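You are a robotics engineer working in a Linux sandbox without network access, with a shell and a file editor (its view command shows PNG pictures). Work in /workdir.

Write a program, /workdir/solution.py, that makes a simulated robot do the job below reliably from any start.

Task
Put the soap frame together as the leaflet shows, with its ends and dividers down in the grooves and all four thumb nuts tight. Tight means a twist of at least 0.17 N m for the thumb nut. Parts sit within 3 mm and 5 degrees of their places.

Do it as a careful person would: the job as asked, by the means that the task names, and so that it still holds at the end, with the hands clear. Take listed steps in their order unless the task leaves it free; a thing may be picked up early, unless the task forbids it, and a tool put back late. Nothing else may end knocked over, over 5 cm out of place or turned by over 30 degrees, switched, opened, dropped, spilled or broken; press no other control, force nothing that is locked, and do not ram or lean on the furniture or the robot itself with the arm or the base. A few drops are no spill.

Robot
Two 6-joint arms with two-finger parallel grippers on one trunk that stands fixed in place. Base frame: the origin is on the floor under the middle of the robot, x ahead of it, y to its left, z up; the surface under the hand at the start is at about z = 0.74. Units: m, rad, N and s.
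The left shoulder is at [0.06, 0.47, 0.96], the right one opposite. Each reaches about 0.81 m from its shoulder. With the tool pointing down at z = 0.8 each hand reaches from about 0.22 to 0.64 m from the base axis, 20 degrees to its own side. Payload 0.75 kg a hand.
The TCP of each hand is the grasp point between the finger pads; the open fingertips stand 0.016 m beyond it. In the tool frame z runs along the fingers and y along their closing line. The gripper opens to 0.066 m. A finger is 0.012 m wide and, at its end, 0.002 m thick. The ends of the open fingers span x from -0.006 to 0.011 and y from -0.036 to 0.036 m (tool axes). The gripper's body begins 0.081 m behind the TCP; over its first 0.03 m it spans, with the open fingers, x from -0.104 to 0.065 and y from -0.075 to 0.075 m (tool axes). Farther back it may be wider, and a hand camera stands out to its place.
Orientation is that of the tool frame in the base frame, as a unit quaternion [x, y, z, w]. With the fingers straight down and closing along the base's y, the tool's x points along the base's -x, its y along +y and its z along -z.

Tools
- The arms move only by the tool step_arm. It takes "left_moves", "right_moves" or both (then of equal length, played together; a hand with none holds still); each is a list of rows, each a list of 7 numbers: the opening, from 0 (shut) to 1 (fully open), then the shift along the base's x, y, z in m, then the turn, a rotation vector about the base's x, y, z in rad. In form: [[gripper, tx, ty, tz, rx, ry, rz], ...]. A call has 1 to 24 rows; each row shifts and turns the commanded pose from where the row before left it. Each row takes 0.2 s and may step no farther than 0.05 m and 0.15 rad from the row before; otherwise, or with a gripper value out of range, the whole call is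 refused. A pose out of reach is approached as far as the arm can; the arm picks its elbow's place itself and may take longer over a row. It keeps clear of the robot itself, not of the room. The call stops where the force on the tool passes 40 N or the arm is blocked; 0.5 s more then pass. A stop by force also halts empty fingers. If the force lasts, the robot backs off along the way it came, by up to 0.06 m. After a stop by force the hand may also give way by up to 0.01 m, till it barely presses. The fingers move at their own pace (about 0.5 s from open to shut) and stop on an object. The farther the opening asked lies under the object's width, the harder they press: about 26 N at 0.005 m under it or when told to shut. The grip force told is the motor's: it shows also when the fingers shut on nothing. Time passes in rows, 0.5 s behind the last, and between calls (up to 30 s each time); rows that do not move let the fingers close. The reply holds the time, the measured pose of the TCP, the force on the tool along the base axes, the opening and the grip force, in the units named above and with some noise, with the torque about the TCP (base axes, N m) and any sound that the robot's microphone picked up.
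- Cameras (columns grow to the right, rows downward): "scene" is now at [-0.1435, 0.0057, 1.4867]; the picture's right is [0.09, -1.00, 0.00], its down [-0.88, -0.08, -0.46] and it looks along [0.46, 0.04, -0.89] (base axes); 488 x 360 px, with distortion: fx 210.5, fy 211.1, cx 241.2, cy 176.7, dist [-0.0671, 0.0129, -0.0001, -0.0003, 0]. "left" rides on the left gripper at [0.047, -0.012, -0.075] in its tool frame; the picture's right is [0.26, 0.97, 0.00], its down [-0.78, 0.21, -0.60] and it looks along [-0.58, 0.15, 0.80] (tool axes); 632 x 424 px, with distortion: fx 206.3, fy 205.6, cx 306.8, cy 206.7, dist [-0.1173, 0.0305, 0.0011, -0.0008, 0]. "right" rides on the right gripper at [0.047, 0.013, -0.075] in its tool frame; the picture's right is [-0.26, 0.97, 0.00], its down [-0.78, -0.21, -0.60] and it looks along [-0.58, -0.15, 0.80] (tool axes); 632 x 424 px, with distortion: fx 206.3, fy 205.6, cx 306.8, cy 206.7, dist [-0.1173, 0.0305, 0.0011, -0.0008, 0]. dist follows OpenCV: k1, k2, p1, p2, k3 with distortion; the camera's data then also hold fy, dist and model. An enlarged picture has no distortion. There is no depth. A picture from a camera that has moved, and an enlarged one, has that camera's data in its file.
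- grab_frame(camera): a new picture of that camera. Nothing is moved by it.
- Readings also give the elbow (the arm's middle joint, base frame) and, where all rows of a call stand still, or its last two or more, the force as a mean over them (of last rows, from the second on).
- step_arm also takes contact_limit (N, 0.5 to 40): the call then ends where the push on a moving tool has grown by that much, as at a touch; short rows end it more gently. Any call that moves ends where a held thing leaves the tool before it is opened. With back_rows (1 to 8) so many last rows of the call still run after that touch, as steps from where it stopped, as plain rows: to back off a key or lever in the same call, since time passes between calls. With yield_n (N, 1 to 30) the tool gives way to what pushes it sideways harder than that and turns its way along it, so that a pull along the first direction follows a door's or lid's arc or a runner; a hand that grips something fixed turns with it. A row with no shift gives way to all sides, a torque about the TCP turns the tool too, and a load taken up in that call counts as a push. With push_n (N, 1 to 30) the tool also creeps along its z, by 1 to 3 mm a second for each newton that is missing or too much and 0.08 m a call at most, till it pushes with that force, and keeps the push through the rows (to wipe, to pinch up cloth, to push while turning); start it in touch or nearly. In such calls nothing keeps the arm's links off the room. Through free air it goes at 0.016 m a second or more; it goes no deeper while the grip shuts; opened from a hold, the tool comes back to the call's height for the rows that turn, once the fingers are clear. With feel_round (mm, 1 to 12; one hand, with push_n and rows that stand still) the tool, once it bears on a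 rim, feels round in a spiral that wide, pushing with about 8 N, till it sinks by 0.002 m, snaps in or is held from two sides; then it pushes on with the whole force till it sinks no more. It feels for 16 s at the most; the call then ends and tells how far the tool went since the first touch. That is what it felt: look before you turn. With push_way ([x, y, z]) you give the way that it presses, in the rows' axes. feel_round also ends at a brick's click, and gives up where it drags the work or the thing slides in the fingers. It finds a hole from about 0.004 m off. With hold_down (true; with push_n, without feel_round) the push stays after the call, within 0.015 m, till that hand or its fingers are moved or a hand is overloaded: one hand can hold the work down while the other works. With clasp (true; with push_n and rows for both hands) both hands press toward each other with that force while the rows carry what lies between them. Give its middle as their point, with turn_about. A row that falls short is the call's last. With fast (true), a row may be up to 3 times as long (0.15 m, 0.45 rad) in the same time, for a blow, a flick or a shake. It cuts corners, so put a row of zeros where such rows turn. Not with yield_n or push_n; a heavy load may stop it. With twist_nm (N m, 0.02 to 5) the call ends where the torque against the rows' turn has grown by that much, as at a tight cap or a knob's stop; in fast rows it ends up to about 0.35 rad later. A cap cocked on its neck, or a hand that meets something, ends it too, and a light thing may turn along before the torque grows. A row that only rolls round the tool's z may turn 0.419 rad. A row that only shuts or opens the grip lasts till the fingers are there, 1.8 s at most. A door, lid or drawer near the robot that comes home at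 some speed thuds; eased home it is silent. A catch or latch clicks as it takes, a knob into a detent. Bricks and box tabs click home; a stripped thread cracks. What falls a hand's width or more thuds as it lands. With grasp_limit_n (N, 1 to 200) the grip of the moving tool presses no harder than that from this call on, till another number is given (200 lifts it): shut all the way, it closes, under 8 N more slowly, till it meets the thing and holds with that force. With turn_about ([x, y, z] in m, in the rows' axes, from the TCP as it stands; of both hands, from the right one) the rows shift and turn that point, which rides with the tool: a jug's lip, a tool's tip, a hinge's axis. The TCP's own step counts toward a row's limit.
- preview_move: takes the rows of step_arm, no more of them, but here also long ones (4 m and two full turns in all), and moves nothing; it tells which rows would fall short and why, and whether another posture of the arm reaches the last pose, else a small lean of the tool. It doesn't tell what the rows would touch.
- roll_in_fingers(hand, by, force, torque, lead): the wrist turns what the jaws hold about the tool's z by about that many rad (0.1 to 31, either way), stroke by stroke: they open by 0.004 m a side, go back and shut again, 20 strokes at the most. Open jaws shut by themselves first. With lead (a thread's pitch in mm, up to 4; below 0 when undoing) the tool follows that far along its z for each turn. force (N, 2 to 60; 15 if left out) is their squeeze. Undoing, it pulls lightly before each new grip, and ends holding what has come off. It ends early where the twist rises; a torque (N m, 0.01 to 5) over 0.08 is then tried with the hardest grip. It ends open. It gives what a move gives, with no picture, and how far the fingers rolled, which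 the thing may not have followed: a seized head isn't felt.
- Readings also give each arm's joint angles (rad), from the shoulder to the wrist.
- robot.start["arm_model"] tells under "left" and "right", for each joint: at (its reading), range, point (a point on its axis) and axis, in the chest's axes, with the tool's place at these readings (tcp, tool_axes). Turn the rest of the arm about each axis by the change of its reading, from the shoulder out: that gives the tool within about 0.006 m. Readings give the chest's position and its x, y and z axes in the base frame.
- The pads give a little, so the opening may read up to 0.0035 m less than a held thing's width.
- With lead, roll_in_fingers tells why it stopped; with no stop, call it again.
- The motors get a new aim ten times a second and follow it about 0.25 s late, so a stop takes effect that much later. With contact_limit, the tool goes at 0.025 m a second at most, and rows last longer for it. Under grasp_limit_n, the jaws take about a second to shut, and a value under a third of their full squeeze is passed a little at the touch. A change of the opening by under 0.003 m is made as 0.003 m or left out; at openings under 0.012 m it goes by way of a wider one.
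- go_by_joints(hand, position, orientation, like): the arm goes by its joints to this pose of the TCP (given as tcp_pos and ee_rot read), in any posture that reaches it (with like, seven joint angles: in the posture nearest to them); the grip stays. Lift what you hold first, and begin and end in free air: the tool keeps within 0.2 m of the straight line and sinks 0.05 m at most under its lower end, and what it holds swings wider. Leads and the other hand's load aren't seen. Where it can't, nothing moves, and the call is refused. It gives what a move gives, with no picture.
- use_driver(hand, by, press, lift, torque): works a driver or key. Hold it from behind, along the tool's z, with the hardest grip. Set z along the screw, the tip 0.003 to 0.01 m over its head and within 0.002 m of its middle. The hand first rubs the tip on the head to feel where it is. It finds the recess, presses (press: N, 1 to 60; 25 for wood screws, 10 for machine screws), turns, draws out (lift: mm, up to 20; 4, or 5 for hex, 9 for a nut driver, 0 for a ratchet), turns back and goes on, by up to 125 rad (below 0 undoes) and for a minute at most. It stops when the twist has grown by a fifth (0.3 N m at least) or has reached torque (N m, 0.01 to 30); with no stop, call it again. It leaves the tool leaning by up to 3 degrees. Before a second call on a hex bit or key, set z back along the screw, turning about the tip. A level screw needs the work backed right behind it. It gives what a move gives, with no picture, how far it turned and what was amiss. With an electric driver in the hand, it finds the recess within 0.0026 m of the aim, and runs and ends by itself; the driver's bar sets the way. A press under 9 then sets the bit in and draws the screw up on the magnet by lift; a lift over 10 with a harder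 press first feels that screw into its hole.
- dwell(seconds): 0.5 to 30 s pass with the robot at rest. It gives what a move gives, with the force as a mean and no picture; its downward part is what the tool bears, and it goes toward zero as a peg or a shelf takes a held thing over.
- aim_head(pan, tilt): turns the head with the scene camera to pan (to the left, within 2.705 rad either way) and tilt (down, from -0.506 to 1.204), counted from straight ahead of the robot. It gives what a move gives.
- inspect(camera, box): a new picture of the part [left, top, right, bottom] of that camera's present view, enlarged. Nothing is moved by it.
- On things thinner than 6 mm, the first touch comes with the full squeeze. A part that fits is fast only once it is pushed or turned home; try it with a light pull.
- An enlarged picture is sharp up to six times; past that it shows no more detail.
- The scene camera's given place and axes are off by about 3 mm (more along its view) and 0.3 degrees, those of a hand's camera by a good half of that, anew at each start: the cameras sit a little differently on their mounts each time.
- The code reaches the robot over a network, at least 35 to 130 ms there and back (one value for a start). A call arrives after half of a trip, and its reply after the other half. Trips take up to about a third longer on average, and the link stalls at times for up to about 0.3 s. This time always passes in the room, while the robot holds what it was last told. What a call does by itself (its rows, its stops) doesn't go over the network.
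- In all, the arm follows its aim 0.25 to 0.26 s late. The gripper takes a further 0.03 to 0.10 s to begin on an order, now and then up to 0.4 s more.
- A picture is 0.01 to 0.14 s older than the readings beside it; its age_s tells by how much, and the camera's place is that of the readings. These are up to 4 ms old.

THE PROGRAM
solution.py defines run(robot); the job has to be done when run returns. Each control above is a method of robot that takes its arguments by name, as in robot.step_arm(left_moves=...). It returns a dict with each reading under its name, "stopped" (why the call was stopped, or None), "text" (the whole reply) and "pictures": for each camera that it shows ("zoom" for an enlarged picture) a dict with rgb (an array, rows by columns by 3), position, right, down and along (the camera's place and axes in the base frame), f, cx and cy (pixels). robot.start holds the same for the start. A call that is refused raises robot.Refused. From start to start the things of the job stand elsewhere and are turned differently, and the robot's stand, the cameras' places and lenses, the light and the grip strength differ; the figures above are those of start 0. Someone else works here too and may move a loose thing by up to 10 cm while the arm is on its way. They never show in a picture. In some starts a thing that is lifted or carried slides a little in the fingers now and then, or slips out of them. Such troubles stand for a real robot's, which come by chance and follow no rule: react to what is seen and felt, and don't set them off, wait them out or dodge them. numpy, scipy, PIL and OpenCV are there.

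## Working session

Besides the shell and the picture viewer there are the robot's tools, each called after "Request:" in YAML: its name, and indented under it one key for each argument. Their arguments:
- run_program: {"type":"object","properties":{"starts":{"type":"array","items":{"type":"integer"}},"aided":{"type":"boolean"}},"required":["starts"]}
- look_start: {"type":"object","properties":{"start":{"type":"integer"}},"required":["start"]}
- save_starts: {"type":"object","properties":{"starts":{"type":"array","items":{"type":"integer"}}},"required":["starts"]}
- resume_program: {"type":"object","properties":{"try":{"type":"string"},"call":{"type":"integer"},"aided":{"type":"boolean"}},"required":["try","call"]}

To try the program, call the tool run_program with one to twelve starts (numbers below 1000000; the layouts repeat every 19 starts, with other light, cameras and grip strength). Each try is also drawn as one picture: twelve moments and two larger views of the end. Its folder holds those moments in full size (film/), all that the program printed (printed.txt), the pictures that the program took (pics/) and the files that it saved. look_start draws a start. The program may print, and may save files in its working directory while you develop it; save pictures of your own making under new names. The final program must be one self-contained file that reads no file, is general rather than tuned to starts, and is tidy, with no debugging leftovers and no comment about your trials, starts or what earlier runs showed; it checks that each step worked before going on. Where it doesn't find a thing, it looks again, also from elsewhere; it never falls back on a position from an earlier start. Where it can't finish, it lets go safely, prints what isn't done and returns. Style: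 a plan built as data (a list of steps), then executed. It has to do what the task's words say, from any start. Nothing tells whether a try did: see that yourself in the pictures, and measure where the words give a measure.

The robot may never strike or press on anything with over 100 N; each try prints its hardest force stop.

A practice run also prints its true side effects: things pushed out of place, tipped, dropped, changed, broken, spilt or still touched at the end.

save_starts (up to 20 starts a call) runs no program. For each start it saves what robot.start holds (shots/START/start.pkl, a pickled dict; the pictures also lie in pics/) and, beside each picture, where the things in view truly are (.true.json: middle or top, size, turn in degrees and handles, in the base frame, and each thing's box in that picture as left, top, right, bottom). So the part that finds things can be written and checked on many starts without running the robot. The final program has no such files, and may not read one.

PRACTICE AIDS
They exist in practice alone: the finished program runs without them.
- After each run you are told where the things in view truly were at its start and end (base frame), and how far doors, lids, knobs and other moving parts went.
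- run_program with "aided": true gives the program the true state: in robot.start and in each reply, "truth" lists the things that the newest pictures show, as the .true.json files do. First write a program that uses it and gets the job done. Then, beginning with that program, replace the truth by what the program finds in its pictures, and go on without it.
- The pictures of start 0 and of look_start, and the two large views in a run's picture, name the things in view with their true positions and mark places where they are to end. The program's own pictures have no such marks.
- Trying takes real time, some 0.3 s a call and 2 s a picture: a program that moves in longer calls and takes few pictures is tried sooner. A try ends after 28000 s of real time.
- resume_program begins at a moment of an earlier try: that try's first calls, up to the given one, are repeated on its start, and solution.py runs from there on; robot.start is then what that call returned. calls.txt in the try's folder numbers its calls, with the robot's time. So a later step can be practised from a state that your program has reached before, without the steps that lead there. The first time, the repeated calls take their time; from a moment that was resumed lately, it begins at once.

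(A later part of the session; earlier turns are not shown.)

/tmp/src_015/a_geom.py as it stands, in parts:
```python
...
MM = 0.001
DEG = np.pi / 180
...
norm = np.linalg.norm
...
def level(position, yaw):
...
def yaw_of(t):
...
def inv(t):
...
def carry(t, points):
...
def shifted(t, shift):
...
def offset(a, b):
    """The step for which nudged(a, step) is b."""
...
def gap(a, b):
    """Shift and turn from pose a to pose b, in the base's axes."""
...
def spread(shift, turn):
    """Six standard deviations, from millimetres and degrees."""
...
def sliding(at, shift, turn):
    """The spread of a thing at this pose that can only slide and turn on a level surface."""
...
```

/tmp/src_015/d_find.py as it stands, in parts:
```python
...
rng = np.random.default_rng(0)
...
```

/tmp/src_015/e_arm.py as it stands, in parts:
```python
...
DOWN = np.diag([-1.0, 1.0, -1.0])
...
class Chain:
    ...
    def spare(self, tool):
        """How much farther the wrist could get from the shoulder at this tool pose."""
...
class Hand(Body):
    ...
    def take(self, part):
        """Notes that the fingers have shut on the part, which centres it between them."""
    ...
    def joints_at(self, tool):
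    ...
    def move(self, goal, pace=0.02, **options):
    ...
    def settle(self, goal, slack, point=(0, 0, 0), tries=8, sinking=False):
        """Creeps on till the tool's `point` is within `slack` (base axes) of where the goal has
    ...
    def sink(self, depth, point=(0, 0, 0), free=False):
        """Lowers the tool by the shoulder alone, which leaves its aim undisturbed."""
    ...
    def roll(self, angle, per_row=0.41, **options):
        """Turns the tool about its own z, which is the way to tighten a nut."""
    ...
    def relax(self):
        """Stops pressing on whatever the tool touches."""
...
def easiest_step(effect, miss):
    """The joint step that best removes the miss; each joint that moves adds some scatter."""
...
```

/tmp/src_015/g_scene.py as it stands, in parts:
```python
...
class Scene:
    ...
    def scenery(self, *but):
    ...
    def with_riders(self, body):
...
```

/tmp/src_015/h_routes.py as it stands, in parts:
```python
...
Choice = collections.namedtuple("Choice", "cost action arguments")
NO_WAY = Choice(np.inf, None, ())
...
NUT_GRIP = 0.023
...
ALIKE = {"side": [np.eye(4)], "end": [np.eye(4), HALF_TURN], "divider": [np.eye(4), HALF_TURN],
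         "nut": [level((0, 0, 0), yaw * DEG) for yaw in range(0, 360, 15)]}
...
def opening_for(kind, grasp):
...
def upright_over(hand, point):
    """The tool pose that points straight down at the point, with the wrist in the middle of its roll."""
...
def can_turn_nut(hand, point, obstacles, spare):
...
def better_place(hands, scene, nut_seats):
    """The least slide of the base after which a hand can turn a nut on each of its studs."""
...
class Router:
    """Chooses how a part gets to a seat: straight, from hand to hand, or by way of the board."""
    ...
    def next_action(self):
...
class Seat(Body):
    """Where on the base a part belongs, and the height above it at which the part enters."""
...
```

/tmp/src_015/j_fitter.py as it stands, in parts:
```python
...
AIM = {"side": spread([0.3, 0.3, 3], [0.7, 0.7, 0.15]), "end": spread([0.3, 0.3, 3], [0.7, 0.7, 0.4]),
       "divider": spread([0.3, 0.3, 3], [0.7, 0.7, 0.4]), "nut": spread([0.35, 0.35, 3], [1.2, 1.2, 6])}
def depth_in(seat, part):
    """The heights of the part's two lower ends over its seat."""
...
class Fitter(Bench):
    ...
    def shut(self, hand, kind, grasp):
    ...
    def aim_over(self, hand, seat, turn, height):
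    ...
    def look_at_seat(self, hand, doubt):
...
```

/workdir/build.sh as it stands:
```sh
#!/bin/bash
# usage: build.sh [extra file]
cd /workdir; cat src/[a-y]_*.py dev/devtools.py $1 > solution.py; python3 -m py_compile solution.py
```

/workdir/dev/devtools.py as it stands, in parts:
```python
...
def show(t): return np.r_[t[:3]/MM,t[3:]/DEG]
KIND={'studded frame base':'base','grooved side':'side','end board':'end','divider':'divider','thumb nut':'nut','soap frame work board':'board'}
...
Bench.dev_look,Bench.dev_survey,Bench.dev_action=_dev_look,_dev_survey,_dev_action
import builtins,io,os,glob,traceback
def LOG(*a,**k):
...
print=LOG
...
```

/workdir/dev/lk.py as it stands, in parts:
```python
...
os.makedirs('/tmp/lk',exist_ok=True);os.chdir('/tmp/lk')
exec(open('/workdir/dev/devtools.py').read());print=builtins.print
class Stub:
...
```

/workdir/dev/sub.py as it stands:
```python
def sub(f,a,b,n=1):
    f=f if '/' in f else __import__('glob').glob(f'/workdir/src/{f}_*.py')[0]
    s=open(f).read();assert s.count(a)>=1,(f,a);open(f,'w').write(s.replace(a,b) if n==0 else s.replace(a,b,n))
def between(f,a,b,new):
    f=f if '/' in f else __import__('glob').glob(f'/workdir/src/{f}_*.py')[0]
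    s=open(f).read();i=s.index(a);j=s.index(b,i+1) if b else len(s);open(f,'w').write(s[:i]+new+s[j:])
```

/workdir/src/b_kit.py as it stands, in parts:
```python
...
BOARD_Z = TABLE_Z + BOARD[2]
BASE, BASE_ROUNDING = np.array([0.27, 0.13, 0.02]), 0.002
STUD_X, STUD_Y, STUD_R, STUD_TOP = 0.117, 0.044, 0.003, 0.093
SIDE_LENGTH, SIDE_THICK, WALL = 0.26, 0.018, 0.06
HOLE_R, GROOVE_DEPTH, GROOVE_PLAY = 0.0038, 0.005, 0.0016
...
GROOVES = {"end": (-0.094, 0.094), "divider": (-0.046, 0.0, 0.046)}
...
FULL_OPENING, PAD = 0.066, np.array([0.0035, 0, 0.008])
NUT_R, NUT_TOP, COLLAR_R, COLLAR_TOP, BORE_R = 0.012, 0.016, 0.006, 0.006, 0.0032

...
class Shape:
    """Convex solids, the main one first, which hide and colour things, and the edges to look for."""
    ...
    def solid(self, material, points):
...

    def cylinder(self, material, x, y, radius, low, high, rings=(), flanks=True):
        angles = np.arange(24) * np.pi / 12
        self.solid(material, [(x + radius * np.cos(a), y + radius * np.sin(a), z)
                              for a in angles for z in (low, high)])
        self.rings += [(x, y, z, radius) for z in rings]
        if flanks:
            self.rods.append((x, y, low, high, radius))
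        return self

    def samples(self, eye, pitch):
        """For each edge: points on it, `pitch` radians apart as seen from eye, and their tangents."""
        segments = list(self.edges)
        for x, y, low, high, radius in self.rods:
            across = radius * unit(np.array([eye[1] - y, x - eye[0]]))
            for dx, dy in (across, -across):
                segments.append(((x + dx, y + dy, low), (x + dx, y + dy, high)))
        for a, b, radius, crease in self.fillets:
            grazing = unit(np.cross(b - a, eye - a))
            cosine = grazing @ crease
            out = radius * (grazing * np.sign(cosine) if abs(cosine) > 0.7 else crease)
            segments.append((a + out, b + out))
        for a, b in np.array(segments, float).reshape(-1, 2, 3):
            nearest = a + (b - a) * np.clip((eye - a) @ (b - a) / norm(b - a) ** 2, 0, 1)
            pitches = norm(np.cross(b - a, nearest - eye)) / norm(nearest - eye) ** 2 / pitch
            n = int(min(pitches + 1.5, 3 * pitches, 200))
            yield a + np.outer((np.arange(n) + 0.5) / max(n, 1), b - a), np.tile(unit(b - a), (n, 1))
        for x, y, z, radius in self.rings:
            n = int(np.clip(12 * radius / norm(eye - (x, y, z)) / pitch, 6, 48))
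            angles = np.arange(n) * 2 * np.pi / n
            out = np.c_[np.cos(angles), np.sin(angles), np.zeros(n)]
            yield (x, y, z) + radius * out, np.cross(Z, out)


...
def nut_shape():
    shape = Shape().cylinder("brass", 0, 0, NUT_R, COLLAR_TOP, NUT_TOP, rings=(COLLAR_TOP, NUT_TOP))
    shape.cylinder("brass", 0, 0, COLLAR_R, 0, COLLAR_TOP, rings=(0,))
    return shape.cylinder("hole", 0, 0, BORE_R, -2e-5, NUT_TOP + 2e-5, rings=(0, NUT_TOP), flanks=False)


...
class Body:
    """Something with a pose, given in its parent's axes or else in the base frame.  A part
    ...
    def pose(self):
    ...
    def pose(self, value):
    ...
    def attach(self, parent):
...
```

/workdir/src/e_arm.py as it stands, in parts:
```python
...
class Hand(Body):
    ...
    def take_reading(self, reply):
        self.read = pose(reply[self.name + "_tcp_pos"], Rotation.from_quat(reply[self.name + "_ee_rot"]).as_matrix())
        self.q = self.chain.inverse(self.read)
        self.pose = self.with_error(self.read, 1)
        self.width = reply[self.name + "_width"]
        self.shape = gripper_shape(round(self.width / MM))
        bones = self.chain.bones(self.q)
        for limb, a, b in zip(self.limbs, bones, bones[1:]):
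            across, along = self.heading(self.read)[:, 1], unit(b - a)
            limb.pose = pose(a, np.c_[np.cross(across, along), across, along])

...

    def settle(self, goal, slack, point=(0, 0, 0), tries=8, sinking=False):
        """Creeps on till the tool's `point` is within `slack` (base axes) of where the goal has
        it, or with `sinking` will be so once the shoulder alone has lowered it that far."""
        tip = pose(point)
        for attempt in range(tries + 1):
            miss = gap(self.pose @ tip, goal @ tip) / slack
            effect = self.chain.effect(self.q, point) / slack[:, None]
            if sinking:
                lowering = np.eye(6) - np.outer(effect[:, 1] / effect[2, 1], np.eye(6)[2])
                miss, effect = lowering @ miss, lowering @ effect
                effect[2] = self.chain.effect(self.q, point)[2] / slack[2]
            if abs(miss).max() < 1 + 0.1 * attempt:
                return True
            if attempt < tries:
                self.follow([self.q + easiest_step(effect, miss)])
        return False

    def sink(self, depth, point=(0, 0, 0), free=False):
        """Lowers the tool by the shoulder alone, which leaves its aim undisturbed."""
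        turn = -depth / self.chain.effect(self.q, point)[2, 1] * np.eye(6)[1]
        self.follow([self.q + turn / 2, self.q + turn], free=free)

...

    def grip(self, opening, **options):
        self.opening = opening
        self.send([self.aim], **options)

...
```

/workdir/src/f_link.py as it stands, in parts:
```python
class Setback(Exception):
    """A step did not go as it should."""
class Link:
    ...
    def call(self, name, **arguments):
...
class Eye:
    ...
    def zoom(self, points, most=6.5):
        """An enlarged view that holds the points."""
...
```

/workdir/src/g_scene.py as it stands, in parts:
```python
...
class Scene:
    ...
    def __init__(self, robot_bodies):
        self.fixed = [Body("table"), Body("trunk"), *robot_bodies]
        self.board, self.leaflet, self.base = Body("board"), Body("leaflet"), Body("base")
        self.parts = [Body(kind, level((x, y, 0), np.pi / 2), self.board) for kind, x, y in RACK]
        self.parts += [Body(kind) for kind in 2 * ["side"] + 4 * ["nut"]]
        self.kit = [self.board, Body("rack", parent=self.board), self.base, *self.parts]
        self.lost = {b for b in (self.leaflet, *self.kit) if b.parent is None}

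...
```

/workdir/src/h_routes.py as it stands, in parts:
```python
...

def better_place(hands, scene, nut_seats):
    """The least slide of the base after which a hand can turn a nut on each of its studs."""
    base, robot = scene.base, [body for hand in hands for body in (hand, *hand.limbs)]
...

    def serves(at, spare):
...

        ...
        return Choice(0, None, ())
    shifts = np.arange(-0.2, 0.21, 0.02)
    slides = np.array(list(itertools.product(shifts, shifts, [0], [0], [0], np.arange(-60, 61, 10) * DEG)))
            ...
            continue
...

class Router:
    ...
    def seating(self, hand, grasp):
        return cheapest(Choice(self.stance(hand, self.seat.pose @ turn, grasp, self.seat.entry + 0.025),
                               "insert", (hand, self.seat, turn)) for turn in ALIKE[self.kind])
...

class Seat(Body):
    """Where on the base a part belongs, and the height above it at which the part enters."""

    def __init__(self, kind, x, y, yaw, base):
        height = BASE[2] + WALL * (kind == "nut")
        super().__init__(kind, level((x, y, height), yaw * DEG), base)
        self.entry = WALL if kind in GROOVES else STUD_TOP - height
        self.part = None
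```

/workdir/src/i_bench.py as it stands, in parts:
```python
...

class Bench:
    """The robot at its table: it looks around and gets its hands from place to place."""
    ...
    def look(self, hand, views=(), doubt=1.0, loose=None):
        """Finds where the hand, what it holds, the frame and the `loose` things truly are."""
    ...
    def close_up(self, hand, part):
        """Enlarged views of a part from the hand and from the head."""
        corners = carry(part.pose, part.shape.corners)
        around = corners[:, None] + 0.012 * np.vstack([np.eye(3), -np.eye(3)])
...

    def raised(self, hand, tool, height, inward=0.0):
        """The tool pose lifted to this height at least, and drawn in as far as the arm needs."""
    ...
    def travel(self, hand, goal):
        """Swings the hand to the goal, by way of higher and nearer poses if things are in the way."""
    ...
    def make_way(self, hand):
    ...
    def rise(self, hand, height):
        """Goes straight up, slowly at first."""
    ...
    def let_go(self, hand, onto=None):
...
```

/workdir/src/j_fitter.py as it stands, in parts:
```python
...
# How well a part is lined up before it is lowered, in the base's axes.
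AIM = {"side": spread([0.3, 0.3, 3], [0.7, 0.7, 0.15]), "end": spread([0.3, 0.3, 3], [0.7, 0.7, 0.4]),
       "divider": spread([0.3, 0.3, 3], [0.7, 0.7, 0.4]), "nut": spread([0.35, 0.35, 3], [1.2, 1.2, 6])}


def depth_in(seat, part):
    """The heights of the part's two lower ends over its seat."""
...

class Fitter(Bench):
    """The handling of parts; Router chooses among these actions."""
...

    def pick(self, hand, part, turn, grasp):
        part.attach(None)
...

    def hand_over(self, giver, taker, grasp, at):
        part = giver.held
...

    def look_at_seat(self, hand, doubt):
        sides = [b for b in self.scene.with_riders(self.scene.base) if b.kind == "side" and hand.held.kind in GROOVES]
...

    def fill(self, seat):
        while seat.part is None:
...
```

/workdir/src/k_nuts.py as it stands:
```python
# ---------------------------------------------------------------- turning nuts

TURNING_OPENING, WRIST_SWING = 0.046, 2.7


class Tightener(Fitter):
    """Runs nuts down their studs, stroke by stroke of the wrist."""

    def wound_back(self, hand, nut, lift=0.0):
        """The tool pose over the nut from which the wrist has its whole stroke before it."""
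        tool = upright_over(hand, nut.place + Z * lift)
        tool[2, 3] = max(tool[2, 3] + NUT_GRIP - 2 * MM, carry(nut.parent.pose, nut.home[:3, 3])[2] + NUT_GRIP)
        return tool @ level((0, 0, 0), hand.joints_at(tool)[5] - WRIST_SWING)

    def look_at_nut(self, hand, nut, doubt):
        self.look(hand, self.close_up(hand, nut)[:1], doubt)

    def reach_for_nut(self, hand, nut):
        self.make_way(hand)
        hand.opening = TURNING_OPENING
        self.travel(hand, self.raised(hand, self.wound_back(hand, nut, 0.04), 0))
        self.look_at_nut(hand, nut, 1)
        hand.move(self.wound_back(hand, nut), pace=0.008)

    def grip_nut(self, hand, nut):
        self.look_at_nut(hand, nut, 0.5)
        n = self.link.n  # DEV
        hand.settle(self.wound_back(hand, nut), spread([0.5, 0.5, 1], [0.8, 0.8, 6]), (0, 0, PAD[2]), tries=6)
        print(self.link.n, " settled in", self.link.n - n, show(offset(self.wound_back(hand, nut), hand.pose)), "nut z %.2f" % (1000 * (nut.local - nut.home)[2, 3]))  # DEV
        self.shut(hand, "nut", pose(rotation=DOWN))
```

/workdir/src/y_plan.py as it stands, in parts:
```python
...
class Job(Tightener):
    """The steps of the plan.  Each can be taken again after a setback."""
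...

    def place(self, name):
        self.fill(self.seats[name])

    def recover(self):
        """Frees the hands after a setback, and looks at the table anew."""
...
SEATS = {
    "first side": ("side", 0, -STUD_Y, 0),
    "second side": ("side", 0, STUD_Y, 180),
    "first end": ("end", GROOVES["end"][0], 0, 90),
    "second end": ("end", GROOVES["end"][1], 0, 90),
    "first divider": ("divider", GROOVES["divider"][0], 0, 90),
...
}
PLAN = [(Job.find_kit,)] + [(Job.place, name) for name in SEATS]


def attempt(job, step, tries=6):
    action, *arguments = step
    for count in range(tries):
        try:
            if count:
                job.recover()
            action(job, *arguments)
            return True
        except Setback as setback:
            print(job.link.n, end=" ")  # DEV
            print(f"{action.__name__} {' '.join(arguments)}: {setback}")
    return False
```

```bash
cd /workdir && python3 - <<'E'
exec(open('/workdir/dev/sub.py').read())
sub('b','STUD_X, STUD_Y, STUD_R, STUD_TOP = 0.117, 0.044, 0.003, 0.093','STUD_X, STUD_Y, STUD_R, SHANK_TOP, STUD_TOP = 0.117, 0.044, 0.003, 0.076, 0.093')
sub('b','NUT_R, NUT_TOP, COLLAR_R, COLLAR_TOP, BORE_R = 0.012, 0.016, 0.006, 0.006, 0.0032','NUT_R, KNURL_R, NUT_TOP, COLLAR_R, COLLAR_TOP, BORE_R = 0.01185, 0.0126, 0.016, 0.006, 0.006, 0.0041\nTHREAD_START, PITCH = 0.0062, 0.001')
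between('b','    def cylinder(','    def samples','''    def lathed(self, material, x, y, profile):
        """A solid round a vertical axis; its profile is a list of heights and radii."""
        angles = np.arange(24) * np.pi / 12
        return self.solid(material, [(x + r * np.cos(a), y + r * np.sin(a), z) for a in angles for z, r in profile])

    def cylinder(self, material, x, y, radius, low, high, rings=(), flanks=True):
        self.rings += [(x, y, z, radius) for z in rings]
        if flanks:
            self.rods.append((x, y, low, high, radius))
        return self.lathed(material, x, y, [(low, radius), (high, radius)])

''')
sub('b','''    shape = Shape().cylinder("brass", 0, 0, NUT_R, COLLAR_TOP, NUT_TOP, rings=(COLLAR_TOP, NUT_TOP))
''','''    low, high = COLLAR_TOP + KNURL_R - NUT_R, NUT_TOP - KNURL_R + NUT_R
    shape = Shape().lathed("brass", 0, 0, [(COLLAR_TOP, NUT_R), (low, KNURL_R), (high, KNURL_R), (NUT_TOP, NUT_R)])
    shape.rings += [(0, 0, low, KNURL_R), (0, 0, NUT_TOP, NUT_R)]
    shape.rods.append((0, 0, low, high, KNURL_R))
''')
between('e','    def settle(','    def sink','''    def settle(self, goal, slack, point=(0, 0, 0), tries=8, hover=0.0):
        """Creeps on till the tool's `point` is within `slack` (base axes) of where the goal has it.
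        With `hover` it stays that much higher, where the shoulder alone will lower it to the goal."""
        tip = pose(point)
        for attempt in range(tries):
            miss, effect = gap(self.pose @ tip, goal @ tip), self.chain.effect(self.q, point)
            if hover:
                lowering = np.eye(6) - np.outer(effect[:, 1] / effect[2, 1] - np.eye(6)[2], np.eye(6)[2])
                miss, effect = lowering @ miss + hover * np.eye(6)[2], lowering @ effect
            if abs(miss / slack).max() < 1 + 0.1 * attempt:
                return
            self.follow([self.q + easiest_step(effect / slack[:, None], miss / slack)])

''')
between('h','class Seat(Body)',None,'''class Seat(Body):
    """Where on the base a part belongs.  Its gates are the heights at which the part can catch:
    the top of the grooves, the tips of the studs, and the shanks under their threads."""

    def __init__(self, kind, x, y, yaw, base):
        height = BASE[2] + WALL * (kind == "nut")
        super().__init__(kind, level((x, y, height), yaw * DEG), base)
        self.gates = [WALL] if kind in GROOVES else [top - height for top in (STUD_TOP, SHANK_TOP) if top > height]
        self.home, self.part = self.local, None

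    def follow(self, sides):
        """Lays a plate's seat midway between its two grooves, which shift with the sides' play."""
        floors = [np.r_[carry(inv(side.home), self.home[:3, 3])[0], SIDE_THICK / 2 - GROOVE_DEPTH, 0] for side in sides]
        a, b = (carry(inv(self.home) @ side.local, floor) for side, floor in zip(sides, floors))
        self.local = self.home @ level((a + b) * (0.5, 0.5, 0), (b - a)[1] / (b - a)[0])

    def heights(self, part):
        """How high the part's two lower ends stand over the seat."""
        reach = part.shape.high[0] * (self.kind != "nut")
        return carry(inv(self.pose) @ part.pose, [(-reach, 0, 0), (reach, 0, 0)])[:, 2]

    def nearest_turn(self, part):
        return min(ALIKE[self.kind], key=lambda turn: norm(offset(self.pose @ turn, part.pose)[3:]))

    def lines_up(self, part):
        miss = offset(self.pose @ self.nearest_turn(part), part.pose)
        return norm(miss[:2]) < 0.003 and norm(miss[3:]) < (15 if self.kind == "nut" else 5) * DEG

    def bears(self, part):
        return self.lines_up(part) and -0.003 < self.heights(part).max() < 0.002 + THREAD_START * (self.kind == "nut")

    def accept(self, part):
        height = np.clip(self.heights(part)[0], 0, THREAD_START) * (self.kind == "nut")
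        self.part, part.home = part, self.local @ self.nearest_turn(part)
        part.parent, part.local = self.parent, shifted(part.home, Z * height)


''')
sub('h','self.seat.entry + 0.025','self.seat.gates[0] + 0.025')
between('j','def depth_in(','class Fitter','')
sub('j','''AIM = {"side": spread([0.3, 0.3, 3], [0.7, 0.7, 0.15]), "end": spread([0.3, 0.3, 3], [0.7, 0.7, 0.4]),
       "divider": spread([0.3, 0.3, 3], [0.7, 0.7, 0.4]), "nut": spread([0.35, 0.35, 3], [1.2, 1.2, 6])}
''','''AIM = {"side": spread([0.3, 0.3, 1.5], [0.5, 0.5, 0.15]), "end": spread([0.3, 0.3, 1.5], [0.7, 0.7, 0.4]),
       "divider": spread([0.3, 0.3, 1.5], [0.7, 0.7, 0.4]), "nut": spread([0.35, 0.35, 1.5], [1.2, 1.2, 6])}
HOVER = 0.004
''')
between('j','    def pick(','    def hand_over','''    def seize(self, hand, part, grasp):
        """Closes in on a part, looking twice on the way, and shuts the fingers on it."""
        self.make_way(hand)
        hand.opening = opening_for(part.kind, grasp)
        for back in (0.08, 0.035):
            self.travel(hand, self.raised(hand, part.pose @ grasp @ pose(-Z * back), 0))
            if part.home is not None:
                self.look(hand, (), back / 0.06)
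            elif part.kind != "nut" and abs(part.pose[2, :3]).max() > 0.9999:
                self.look(hand, (), back / 0.06, {part: sliding(part.pose, 2, 1)})
            else:
                amount = spread(2.5, [4, 4, 4 * (part.kind != "nut")])
                self.look(hand, self.close_up(hand, part), back / 0.06, {part: amount})
        hand.move(part.pose @ grasp, pace=0.008)
        hand.settle(part.pose @ grasp, spread([0.9, 0.9, 1.2], 1), PAD, tries=4)
        self.shut(hand, part.kind, grasp)

    def pick(self, hand, part, turn, grasp):
        part.attach(None)
        part.pose = part.pose @ turn
        self.seize(hand, part, grasp)
        hand.take(part)
        self.rise(hand, 0.1)

    def slide_base(self, hand, side, grasp, goal):
        """Draws the frame over the board by one of its sides."""
        base = self.scene.base
        self.seize(hand, side, grasp)
        held = inv(hand.pose) @ base.pose
        hand.move(goal @ inv(held), pace=0.005, free=False)
        hand.move(shifted(hand.pose, -0.003 * (goal @ side.home)[:3, 1]), free=False)
        hand.relax()
        base.pose = level((*(hand.pose @ held)[:2, 3], BOARD_Z), yaw_of(hand.pose @ held))
        hand.grip(opening_for("side", grasp))
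        self.rise(hand, 0.06)
        self.look(hand, self.close_up(hand, base), 1, {base: sliding(base.pose, 5, 3)})
        print(self.link.n, " slid, off by", show(offset(goal, base.pose)))  # DEV

''')
between('j','    def look_at_seat(','    def fill','''    def look_at_seat(self, hand, seat, doubt):
        self.look(hand, self.close_up(hand, hand.held), doubt)
        if seat.kind in GROOVES:
            seat.follow([b for b in self.scene.with_riders(self.scene.base) if b.kind == "side"])

    def insert(self, hand, seat, turn):
        part = hand.held
        self.make_way(hand)
        self.travel(hand, self.aim_over(hand, seat, turn, seat.gates[0] + 0.025))
        self.look_at_seat(hand, seat, 1)
        for gate in seat.gates:
            self.pass_gate(hand, seat, turn, gate)
        if part.kind != "nut":
            self.lower(hand, seat, turn)
        self.let_go(hand)
        self.rise(hand, 0.05)
        part.pose = seat.pose @ turn @ pose(Z * THREAD_START * (part.kind == "nut"))
        self.look(hand, self.close_up(hand, part), 0.6, {part: spread([0.8, 0.8, 2], [1, 1, 0.5])})
        print(self.link.n, " left at", show(offset(seat.pose @ turn, part.pose)))  # DEV
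        if not seat.bears(part):
            raise Setback(f"the {part.kind} is not down in its seat")
        seat.accept(part)

    def pass_gate(self, hand, seat, turn, gate):
        """Lines the part up just over a gate and sinks it past; where it catches, tries again."""
        part = hand.held
        for attempt in range(8):
            hand.move(self.aim_over(hand, seat, turn, gate + HOVER), pace=0.008, free=gate == seat.gates[0])
            self.look_at_seat(hand, seat, 0.4)
            probe, foot = pose(rng.normal(size=3) * (1, 1, 0) * 0.1 * MM * attempt), inv(hand.grasp)[:3, 3]
            n = self.link.n  # DEV
            hand.settle(self.aim_over(hand, seat, probe @ turn, gate), AIM[part.kind], foot, hover=HOVER)
            before = show(offset(seat.pose @ turn, part.pose))  # DEV
            hand.sink(seat.heights(part).mean() - gate + 0.005, foot)
            print(self.link.n, " settled in", self.link.n - n - 1, before, "sunk", show(offset(seat.pose @ turn, part.pose)))  # DEV
            if seat.heights(part).mean() < gate - 0.002:
                self.look_at_seat(hand, seat, 0.6)
                print(self.link.n, " seen", show(offset(seat.pose @ turn, part.pose)))  # DEV
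                if seat.heights(part).max() < gate - 0.0018 and seat.lines_up(part):
                    return
            print(self.link.n, " CAUGHT")  # DEV
            hand.sink(seat.heights(part).min() - gate - HOVER, foot)
        raise Setback(f"the {part.kind} does not enter its seat")

    def lower(self, hand, seat, turn):
        """Slides a part down to the base.  A side is left at the outer end of its play, which
        makes room for the plates."""
        part, stalls = hand.held, 0
        while (height := seat.heights(part).mean()) > 0.0012:
            if stalls > 2:
                raise Setback(f"the {part.kind} sticks on its way down")
            outward = pose(-Y * 0.7 * MM * (part.kind == "side" and height < 0.03))
            aim = self.aim_over(hand, seat, outward @ turn, max(height - 0.016, 0.003) if height > 0.007 else -0.0015)
            hand.move(aim, pace=0.006, free=False)
            print(self.link.n, "  down", show(offset(seat.pose @ turn, part.pose)))  # DEV
            if seat.heights(part).mean() > max(height - 0.008, 0.7 * height) or not seat.lines_up(part):
                stalls += 1
                hand.relax()
                self.look_at_seat(hand, seat, 0.6)

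''')
between('j','    def fill',None,'''    def carry_out(self, choice):
        self.dev_action(choice)  # DEV
        getattr(self, choice.action)(*choice.arguments)


''')
between('h','def better_place','    shifts = np','''def better_place(hands, scene, seats):
    """The least slide of the base after which a hand can turn a nut at each of these seats."""
    base, robot = scene.base, [body for hand in hands for body in (hand, *hand.limbs)]
    around = [b for b in scene.scenery(base, *robot) if b.kind not in ("board", "table")]
    sides = [b for b in scene.with_riders(base) if b.kind == "side"]

    def serves(at, spare):
        return all(any(can_turn_nut(hand, carry(at, seat.local[:3, 3]), around, spare) for hand in hands) for seat in seats)

    if serves(base.pose, 0.016):
        return Choice(0, None, ())
''')
open('/workdir/src/k_nuts.py','w').write('''# ---------------------------------------------------------------- turning nuts

TURNING_OPENING, WRIST_SWING = 0.046, 2.7
# Readings of the twist in N m, which include about 0.04 of the wrist's own friction.
SEATING, TIGHT, FIRM = 0.14, 0.24, 0.30
NUT_OFFSET = 0.001


class Tightener(Fitter):
    """Runs nuts down their studs, stroke by stroke of the wrist."""

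    def wound_back(self, hand, seat, lift=0.0):
        """The tool pose over the nut from which the wrist has its whole stroke before it."""
        height = NUT_GRIP + lift + np.clip(seat.heights(seat.part)[0] - 0.002, 0, THREAD_START)
        tool = upright_over(hand, seat.place + Z * height)
        return tool @ level((0, 0, 0), hand.joints_at(tool)[5] - WRIST_SWING) @ pose(-X * NUT_OFFSET)

    def stroke(self, hand, free_turn):
        """Turns the nut, after `free_turn` by feel, till the twist is firm, the fingers slip or
        the wrist runs out; gives the highest twist."""
        if free_turn > 0:
            hand.roll(min(free_turn, hand.q[5] + WRIST_SWING))
        best, barren = 0, 0
        while best < FIRM and barren < 4 and hand.q[5] > -WRIST_SWING + 0.05:
            hand.roll(0.07 if best > SEATING else min(0.25, hand.q[5] + WRIST_SWING))
            twist = hand.mean_twist() if max(hand.twist, best) > SEATING else hand.twist
            barren = barren + 1 if twist < best + 0.01 and best > SEATING else 0
            best = max(best, twist)
            if best > SEATING: print(self.link.n, "   q6 %.2f twist %.2f" % (hand.q[5], twist), self.dev_truth("nut"))  # DEV
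        return best

    def tighten(self, seat):
        nut, obstacles = seat.part, self.scene.scenery(self.scene.base, *self.scene.robot)
        hand = max(self.hands, key=lambda h: (can_turn_nut(h, seat.place, obstacles, 0.008),
                                              h.chain.spare(upright_over(h, seat.place))))
        if not can_turn_nut(hand, seat.place, obstacles, 0.008):
            raise Setback("no hand has room to turn this nut")
        self.make_way(hand)
        hand.opening = TURNING_OPENING
        self.travel(hand, self.raised(hand, self.wound_back(hand, seat, 0.035), 0))
        self.look(hand, self.close_up(hand, nut))
        hand.move(self.wound_back(hand, seat), pace=0.008)
        for _ in range(14):
            self.look(hand, [hand.eye.zoom(surroundings(nut))], 0.5)
            height = seat.heights(nut)[0]
            n = self.link.n  # DEV
            hand.settle(self.wound_back(hand, seat), spread([0.5, 0.5, 1], [0.8, 0.8, 6]), Z * PAD[2], tries=6)
            print(self.link.n, " settled in", self.link.n - n, show(offset(self.wound_back(hand, seat), hand.pose)), "nut z %.2f" % (1000 * height), self.dev_truth("nut"))  # DEV
            self.shut(hand, "nut", pose(rotation=DOWN))
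            twist = self.stroke(hand, (height - 0.0012) / PITCH * 2 * np.pi)
            hand.relax()
            hand.grip(TURNING_OPENING)
            if twist > TIGHT and height < 0.0025:
                return self.rise(hand, 0.05)
            hand.roll(hand.q[5] - WRIST_SWING)
        raise Setback("the nut does not come tight")


''')
sub('e','''        self.width = reply[self.name + "_width"]
''','''        self.width, self.twist = reply[self.name + "_width"], reply[self.name + "_wrist_torque"][2]
''')
sub('e','''    def grip(self''','''    def mean_twist(self):
        twists = [self.twist]
        for _ in range(2):
            self.link.call("dwell", seconds=0.5)
            twists.append(self.twist)
        return np.mean(twists)

    def grip(self''')
sub('g','''        self.fixed = [Body("table"), Body("trunk"), *robot_bodies]
''','''        self.robot, self.fixed = robot_bodies, [Body("table"), Body("trunk"), *robot_bodies]
''')
between('y','    def place(self','    def recover','''    def bring_within_reach(self, seat):
        """Slides the frame to where the hands can turn all nuts still due, or else this one."""
        due = [s for s in self.seats.values() if s.kind == "nut" and (s is seat or s.part is None)]
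        for _ in range(3):
            choice = better_place(self.hands, self.scene, due)
            if choice is NO_WAY and seat in due:
                choice = better_place(self.hands, self.scene, [seat])
            if choice.action is None:
                return
            self.carry_out(choice)

    def place(self, name):
        seat = self.seats[name]
        if seat.kind != "side" and not any(hand.held for hand in self.hands):
            self.bring_within_reach(seat)
        for _ in range(8):
            if seat.part:
                return
            choice = Router(self.hands, self.scene, seat).next_action()
            if choice.cost == np.inf:
                break
            self.carry_out(choice)
        raise Setback(f"no {seat.kind} is found that an arm can bring to its seat")

    def screw_down(self, name):
        self.bring_within_reach(self.seats[name])
        self.tighten(self.seats[name])

''')
sub('y','''PLAN = [(Job.find_kit,)] + [(Job.place, name) for name in SEATS]''','''PLAN = [
    (Job.find_kit,),
    (Job.place, "first side"),
    (Job.place, "second side"),
    (Job.place, "first end"),
    (Job.place, "second end"),
    (Job.place, "first divider"),
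    (Job.place, "second divider"),
    (Job.place, "third divider"),
    (Job.place, "first nut"),
    (Job.screw_down, "first nut"),
    (Job.place, "second nut"),
    (Job.screw_down, "second nut"),
    (Job.place, "third nut"),
    (Job.screw_down, "third nut"),
    (Job.place, "fourth nut"),
    (Job.screw_down, "fourth nut"),
]''')
between('i','''        corners = carry(part.pose, part.shape.corners)''','    def raised','''        return [hand.eye.zoom(surroundings(part)), self.head.zoom(surroundings(part))]

''')
sub('i','''class Bench:''','''def surroundings(part):
    return carry(part.pose, part.shape.corners)[:, None] + 0.012 * np.vstack([np.eye(3), -np.eye(3)])


class Bench:''')
sub('/workdir/dev/devtools.py','import builtins,io','''def _dev_truth(self,kind):
    T=[t for t in self.link.last.get('truth') or [] if KIND.get(t['name'])==kind]
    if not T: return ''
    t=min(T,key=lambda t:min(norm(h.place-t['centre']) for h in self.hands));return f"T{t['centre']}{t['yaw']:.0f},{t['tilt']}"
Bench.dev_truth=_dev_truth
import builtins,io''')
E
echo "STOP=99" > dev/cfg.py; ./build.sh dev/cfg.py; grep -n "entry" src/*.py | grep -v c_vision
```

```text
(no output)
```

```bash
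cd /workdir && rm -f /tmp/w*.pkl; cat dev/t16.py; export OMP_NUM_THREADS=1; (timeout 560 python3 dev/t18.py 0 1 2 3 4 5 6 7 8 9 > /tmp/o1 2>&1 & timeout 560 python3 dev/t18.py 10 11 12 13 14 15 16 17 18 > /tmp/o2 2>&1; wait); cat /tmp/o1 /tmp/o2 | tr -s ' '
```

```text
__name__='x';exec(open('/workdir/dev/t14.py').read())
LF={3:(0.744,0.125,-84),4:(0.765,0.202,-85),5:(0.732,0.162,-95),7:(0.726,0.102,-90),10:(0.709,0.085,-86),16:(0.763,0.161,-97),0:(0.758,0.142,-100)}
for s in (map(int,sys.argv[1:]) if sys.argv[1:] else range(19)):
    w,V=survey(s);T=truth_bodies(s);t0=time.time()
    sc=Scene([]);M={}
    sc.find(sc.board,[Sighting(v,sc.scenery()) for v in V]);M[sc.board]=sc.dev.share
    Fit(V,[sc.board],sc.scenery(),{sc.board:sliding(sc.board.pose,6,1),w.camera:spread(4,.3)})
    sc.find_leaflet(V[4:5]);lm=sc.dev.share
    S=[Sighting(v,sc.scenery()) for v in V]
    for p,(k,x,y) in zip(sc.parts[2:7],RACK):
        at=sc.board.pose@level((x,y,0),np.pi/2)
        M[p]=sc.judge(p,at,sliding(at,2,1),S).share
        if M[p]>0.7: sc.mark_found(p,S)
    for b in (sc.base,*sc.parts):
        if b in sc.lost: sc.find(b,S);M[b]=sc.dev.share
    lo={b:sliding(b.pose,5,2) for b in sc.things()};lo[w.camera]=spread(4,.3)
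    f=Fit(V,sc.things(),sc.scenery(),lo,wide=False)
    o=[]
    for b in (sc.board,sc.base,*sc.parts):
        if b in sc.lost: o.append(f'{b.kind}:LOST');continue
        t=min((t for t in T if t.kind==b.kind),key=lambda t:norm(t.place-b.place))
        d=norm((carry(t.pose,t.shape.middle)-carry(b.pose,b.shape.middle)-([t for t in T if t.kind=='board'][0].place-sc.board.place)*(b.kind!='board'))[:2])/MM
        a=wrap(yaw_of(t.pose)-yaw_of(b.pose),2*np.pi if b.kind in('side','board') else np.pi)/DEG*(b.kind!='nut')
        tl=np.arccos(np.clip(b.pose[2,2],-1,1))/DEG
        o.append(f"{b.kind[:2]}{M[b]*100:.0f}"+(f"[!{d:.0f}mm {a:.0f} t{tl:.0f}]" if d>(12 if b.kind=='board' else 5) or abs(a)>2 or tl>3 else ''))
    print(s,' '.join(o),'lf%.2f'%lm,(np.r_[sc.leaflet.place[:2]*1000,yaw_of(sc.leaflet.pose)/DEG]-np.array(LF.get(s,(0,0,0)))*(1000,1000,1)).round(),'%.0fs'%(time.time()-t0),flush=True)
board 0.94 lost []
0 s:1L(0,0) s:1L(0,0) DRAG[-23. 68. 0.]1s e:2L(0,0) e:3L(0,12) d:12R(-28,-48)>(10,12) d:12R(-28,-48)>(10,12) d:13R(28,36)>(0,-36) n:2L(0,10) n:13R(0,0)_1L(0,0) n:13R(0,0)_2L(-0,-10) n:15R(-1,-20)_1L(0,0) 23s
board 0.91 lost []
1 s:4L(0,24) s:2L(0,12) NODRAG e:3R(0,12) e:NOWAY d:4R(0,24) d:13R(28,36)>(0,-36) d:14R(-28,-48)>(0,24) n:2L(-0,-10) n:4R(-1,-30) n:10R(-2,-50) n:22R(1,30)_38R(-1,-30)_38R(-1,-30)_38R(-1,-30)_ 25s
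board 0.9 lost []
2 s:1L(0,0) s:1L(0,0) DRAG[-21. 39. 0.]0s e:3L(0,-12) e:13R(-28,-48)>(10,12) d:12R(-28,-48)>(10,12) d:13R(28,36)>(0,-36) d:13R(-28,-48)>(10,12) n:3L(-1,-20) n:3R(1,20) n:13R(0,0)_1L(0,0) n:17R(-1,-30)_1L(0,0) 16s
board 0.94 lost []
3 s:1L(0,0) s:1L(0,0) e:1L(0,0) e:2L(0,0) d:3L(-10,24) d:13R(-28,-48)>(10,12) d:13R(-28,-48)>(10,12) n:1L(0,0) n:14R(-0,-10)_2L(-0,-10) n:4R(1,40) n:NOWAY 14s
board 0.92 lost []
4 s:1L(0,0) s:1L(0,0) e:2L(0,12) e:16L(-28,-24)>(28,-72)>(0,0) d:12R(-28,-48)>(10,12) d:12R(-28,-48)>(10,12) d:14R(28,36)>(0,-36) n:1L(0,0) n:6L(1,40) n:3R(-1,-20) n:3R(-1,-20) 12s
board 0.9 lost []
5 s:1L(0,12) s:3L(0,12) e:12R(-28,-48)>(10,12) e:1R(0,0) d:12R(-28,-48)>(10,12) d:4R(0,24) d:2R(0,12) n:6R(-1,-40) n:14R(0,0)_1L(0,0) n:5R(-1,-20) n:NOWAY 14s
board 0.95 lost []
6 s:1L(0,0) s:1L(0,0) DRAG[-21. 19. -10.]1s e:2L(0,12) e:6L(0,-24) d:12R(-28,-48)>(10,12) d:12R(-28,-48)>(10,12) d:13R(-28,-48)>(10,12) n:1L(0,0) n:3L(1,20) n:5R(1,40) n:10R(-2,-50) 11s
board 0.93 lost []
7 s:1L(0,0) s:2L(0,0) e:1L(0,0) e:2L(-10,12) d:12R(-28,-48)>(10,12) d:12R(-28,-48)>(10,12) d:13R(28,36)>(0,-36) n:2L(0,0) n:2L(-0,-10) n:3R(-1,-20) n:5R(-1,-30) 12s
board 0.95 lost []
8 s:1L(0,0) s:2L(0,0) DRAG[-1. 20. 10.]0s e:1L(0,0) e:2L(0,-12) d:4R(0,-24) d:7R(-10,36) d:12R(-28,-48)>(10,12) n:2R(-0,-10) n:3L(-1,-20) n:4L(0,0) n:14R(-0,-10)_2L(0,0) 16s
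board 0.97 lost []
9 s:1L(0,0) s:2L(0,0) DRAG[ -4. 102. 20.]0s e:10L(-10,-24) e:8R(19,-36) d:12R(-28,-48)>(10,12) d:12R(-28,-48)>(10,12) d:12R(-28,-48)>(10,12) n:7L(-1,-40) n:13R(0,0)_2L(0,10) n:7R(1,40) n:3R(-1,-20) 17s
board 0.93 lost []
10 s:1L(0,0) s:4L(0,-12) e:1L(0,0) e:1L(0,0) d:2L(0,12) d:12R(-28,-48)>(10,12) d:12R(-28,-48)>(10,12) n:2L(-0,-10) n:6L(-1,-30) n:4R(-1,-30) n:NOWAY 8s
board 0.92 lost []
11 s:1L(0,0) s:1L(0,0) DRAG[-18. -22. 0.]0s e:13R(-28,-48)>(10,12) e:1R(0,0) d:12R(-28,-48)>(10,12) d:4R(-10,24) d:2R(0,12) n:2L(1,20) n:43R(-1,-20)_9L(-1,-40) n:2R(0,0) n:2R(0,10) 15s
board 0.94 lost []
12 s:1L(0,0) s:1L(0,0) e:1L(0,0) e:1L(0,0) d:2L(0,12) d:12R(-28,-48)>(10,12) d:13R(-28,-48)>(10,12) n:3L(-1,-20) n:3L(-1,-20) n:14R(1,20)_2L(-0,-10) n:16R(-1,-30)_3L(-0,-10) 13s
board 0.97 lost []
13 s:1L(0,0) s:1L(0,0) DRAG[-10. 39. 10.]0s e:5L(10,-24) e:8R(19,-36) d:12R(-28,-48)>(10,12) d:12R(-28,-48)>(10,12) d:12R(-28,-48)>(10,12) n:6L(-1,-40) n:13R(0,0)_2L(0,0) n:5R(1,30) n:3R(-1,-20) 17s
board 0.95 lost []
14 s:3L(0,24) s:1L(0,0) DRAG[13. 81. 40.]5s e:2R(0,0) e:13R(-28,-48)>(10,12) d:12R(-28,-60)>(10,0) d:13R(-28,-48)>(10,12) d:13R(-28,-60)>(10,0) n:1R(0,0) n:2R(-0,-10) n:15R(-0,-10)_3L(0,0) n:16R(-0,-10)_2L(0,0) 23s
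board 0.87 lost []
15 s:1L(0,0) s:4L(0,24) DRAG[-78. 82. -20.]4s e:12R(-28,-48)>(10,12) e:NOWAY d:12R(-28,-48)>(10,12) d:12R(-28,-48)>(10,12) d:12R(-28,-48)>(10,12) n:2L(-0,-10) n:3L(-1,-20) n:4R(-1,-20) n:4R(1,30) 15s
board 0.96 lost []
16 s:1L(0,0) s:2L(0,0) DRAG[-18. 8. -10.]0s e:1L(0,0) e:3L(0,12) d:12R(-28,-48)>(10,12) d:13R(-28,-48)>(10,12) d:13R(-28,-48)>(10,12) n:2L(-0,-10) n:13R(-0,-10)_2L(0,10) n:4R(-1,-30) n:4R(-1,-30) 13s
board 0.94 lost []
17 s:1L(0,0) s:1L(0,0) e:2L(0,0) e:4L(-10,24) d:13R(-28,-48)>(10,12) d:13R(28,36)>(0,-36) d:13R(-28,-48)>(10,12) n:2L(-0,-10) n:14R(-0,-10)_2L(-0,-10) n:14R(-0,-10)_1L(0,0) n:15R(-2,-50) 15s
board 0.97 lost []
18 s:1L(0,0) s:2L(0,12) DRAG[-11. 79. 20.]0s e:13R(-28,-48)>(10,12) e:5R(-10,24) d:12R(-28,-48)>(10,12) d:12R(-28,-48)>(10,12) d:12R(-28,-48)>(10,12) n:13R(0,0)_1L(0,0) n:13R(0,0)_2L(-0,-10) n:4R(1,20) n:3R(-1,-20) 28s
```

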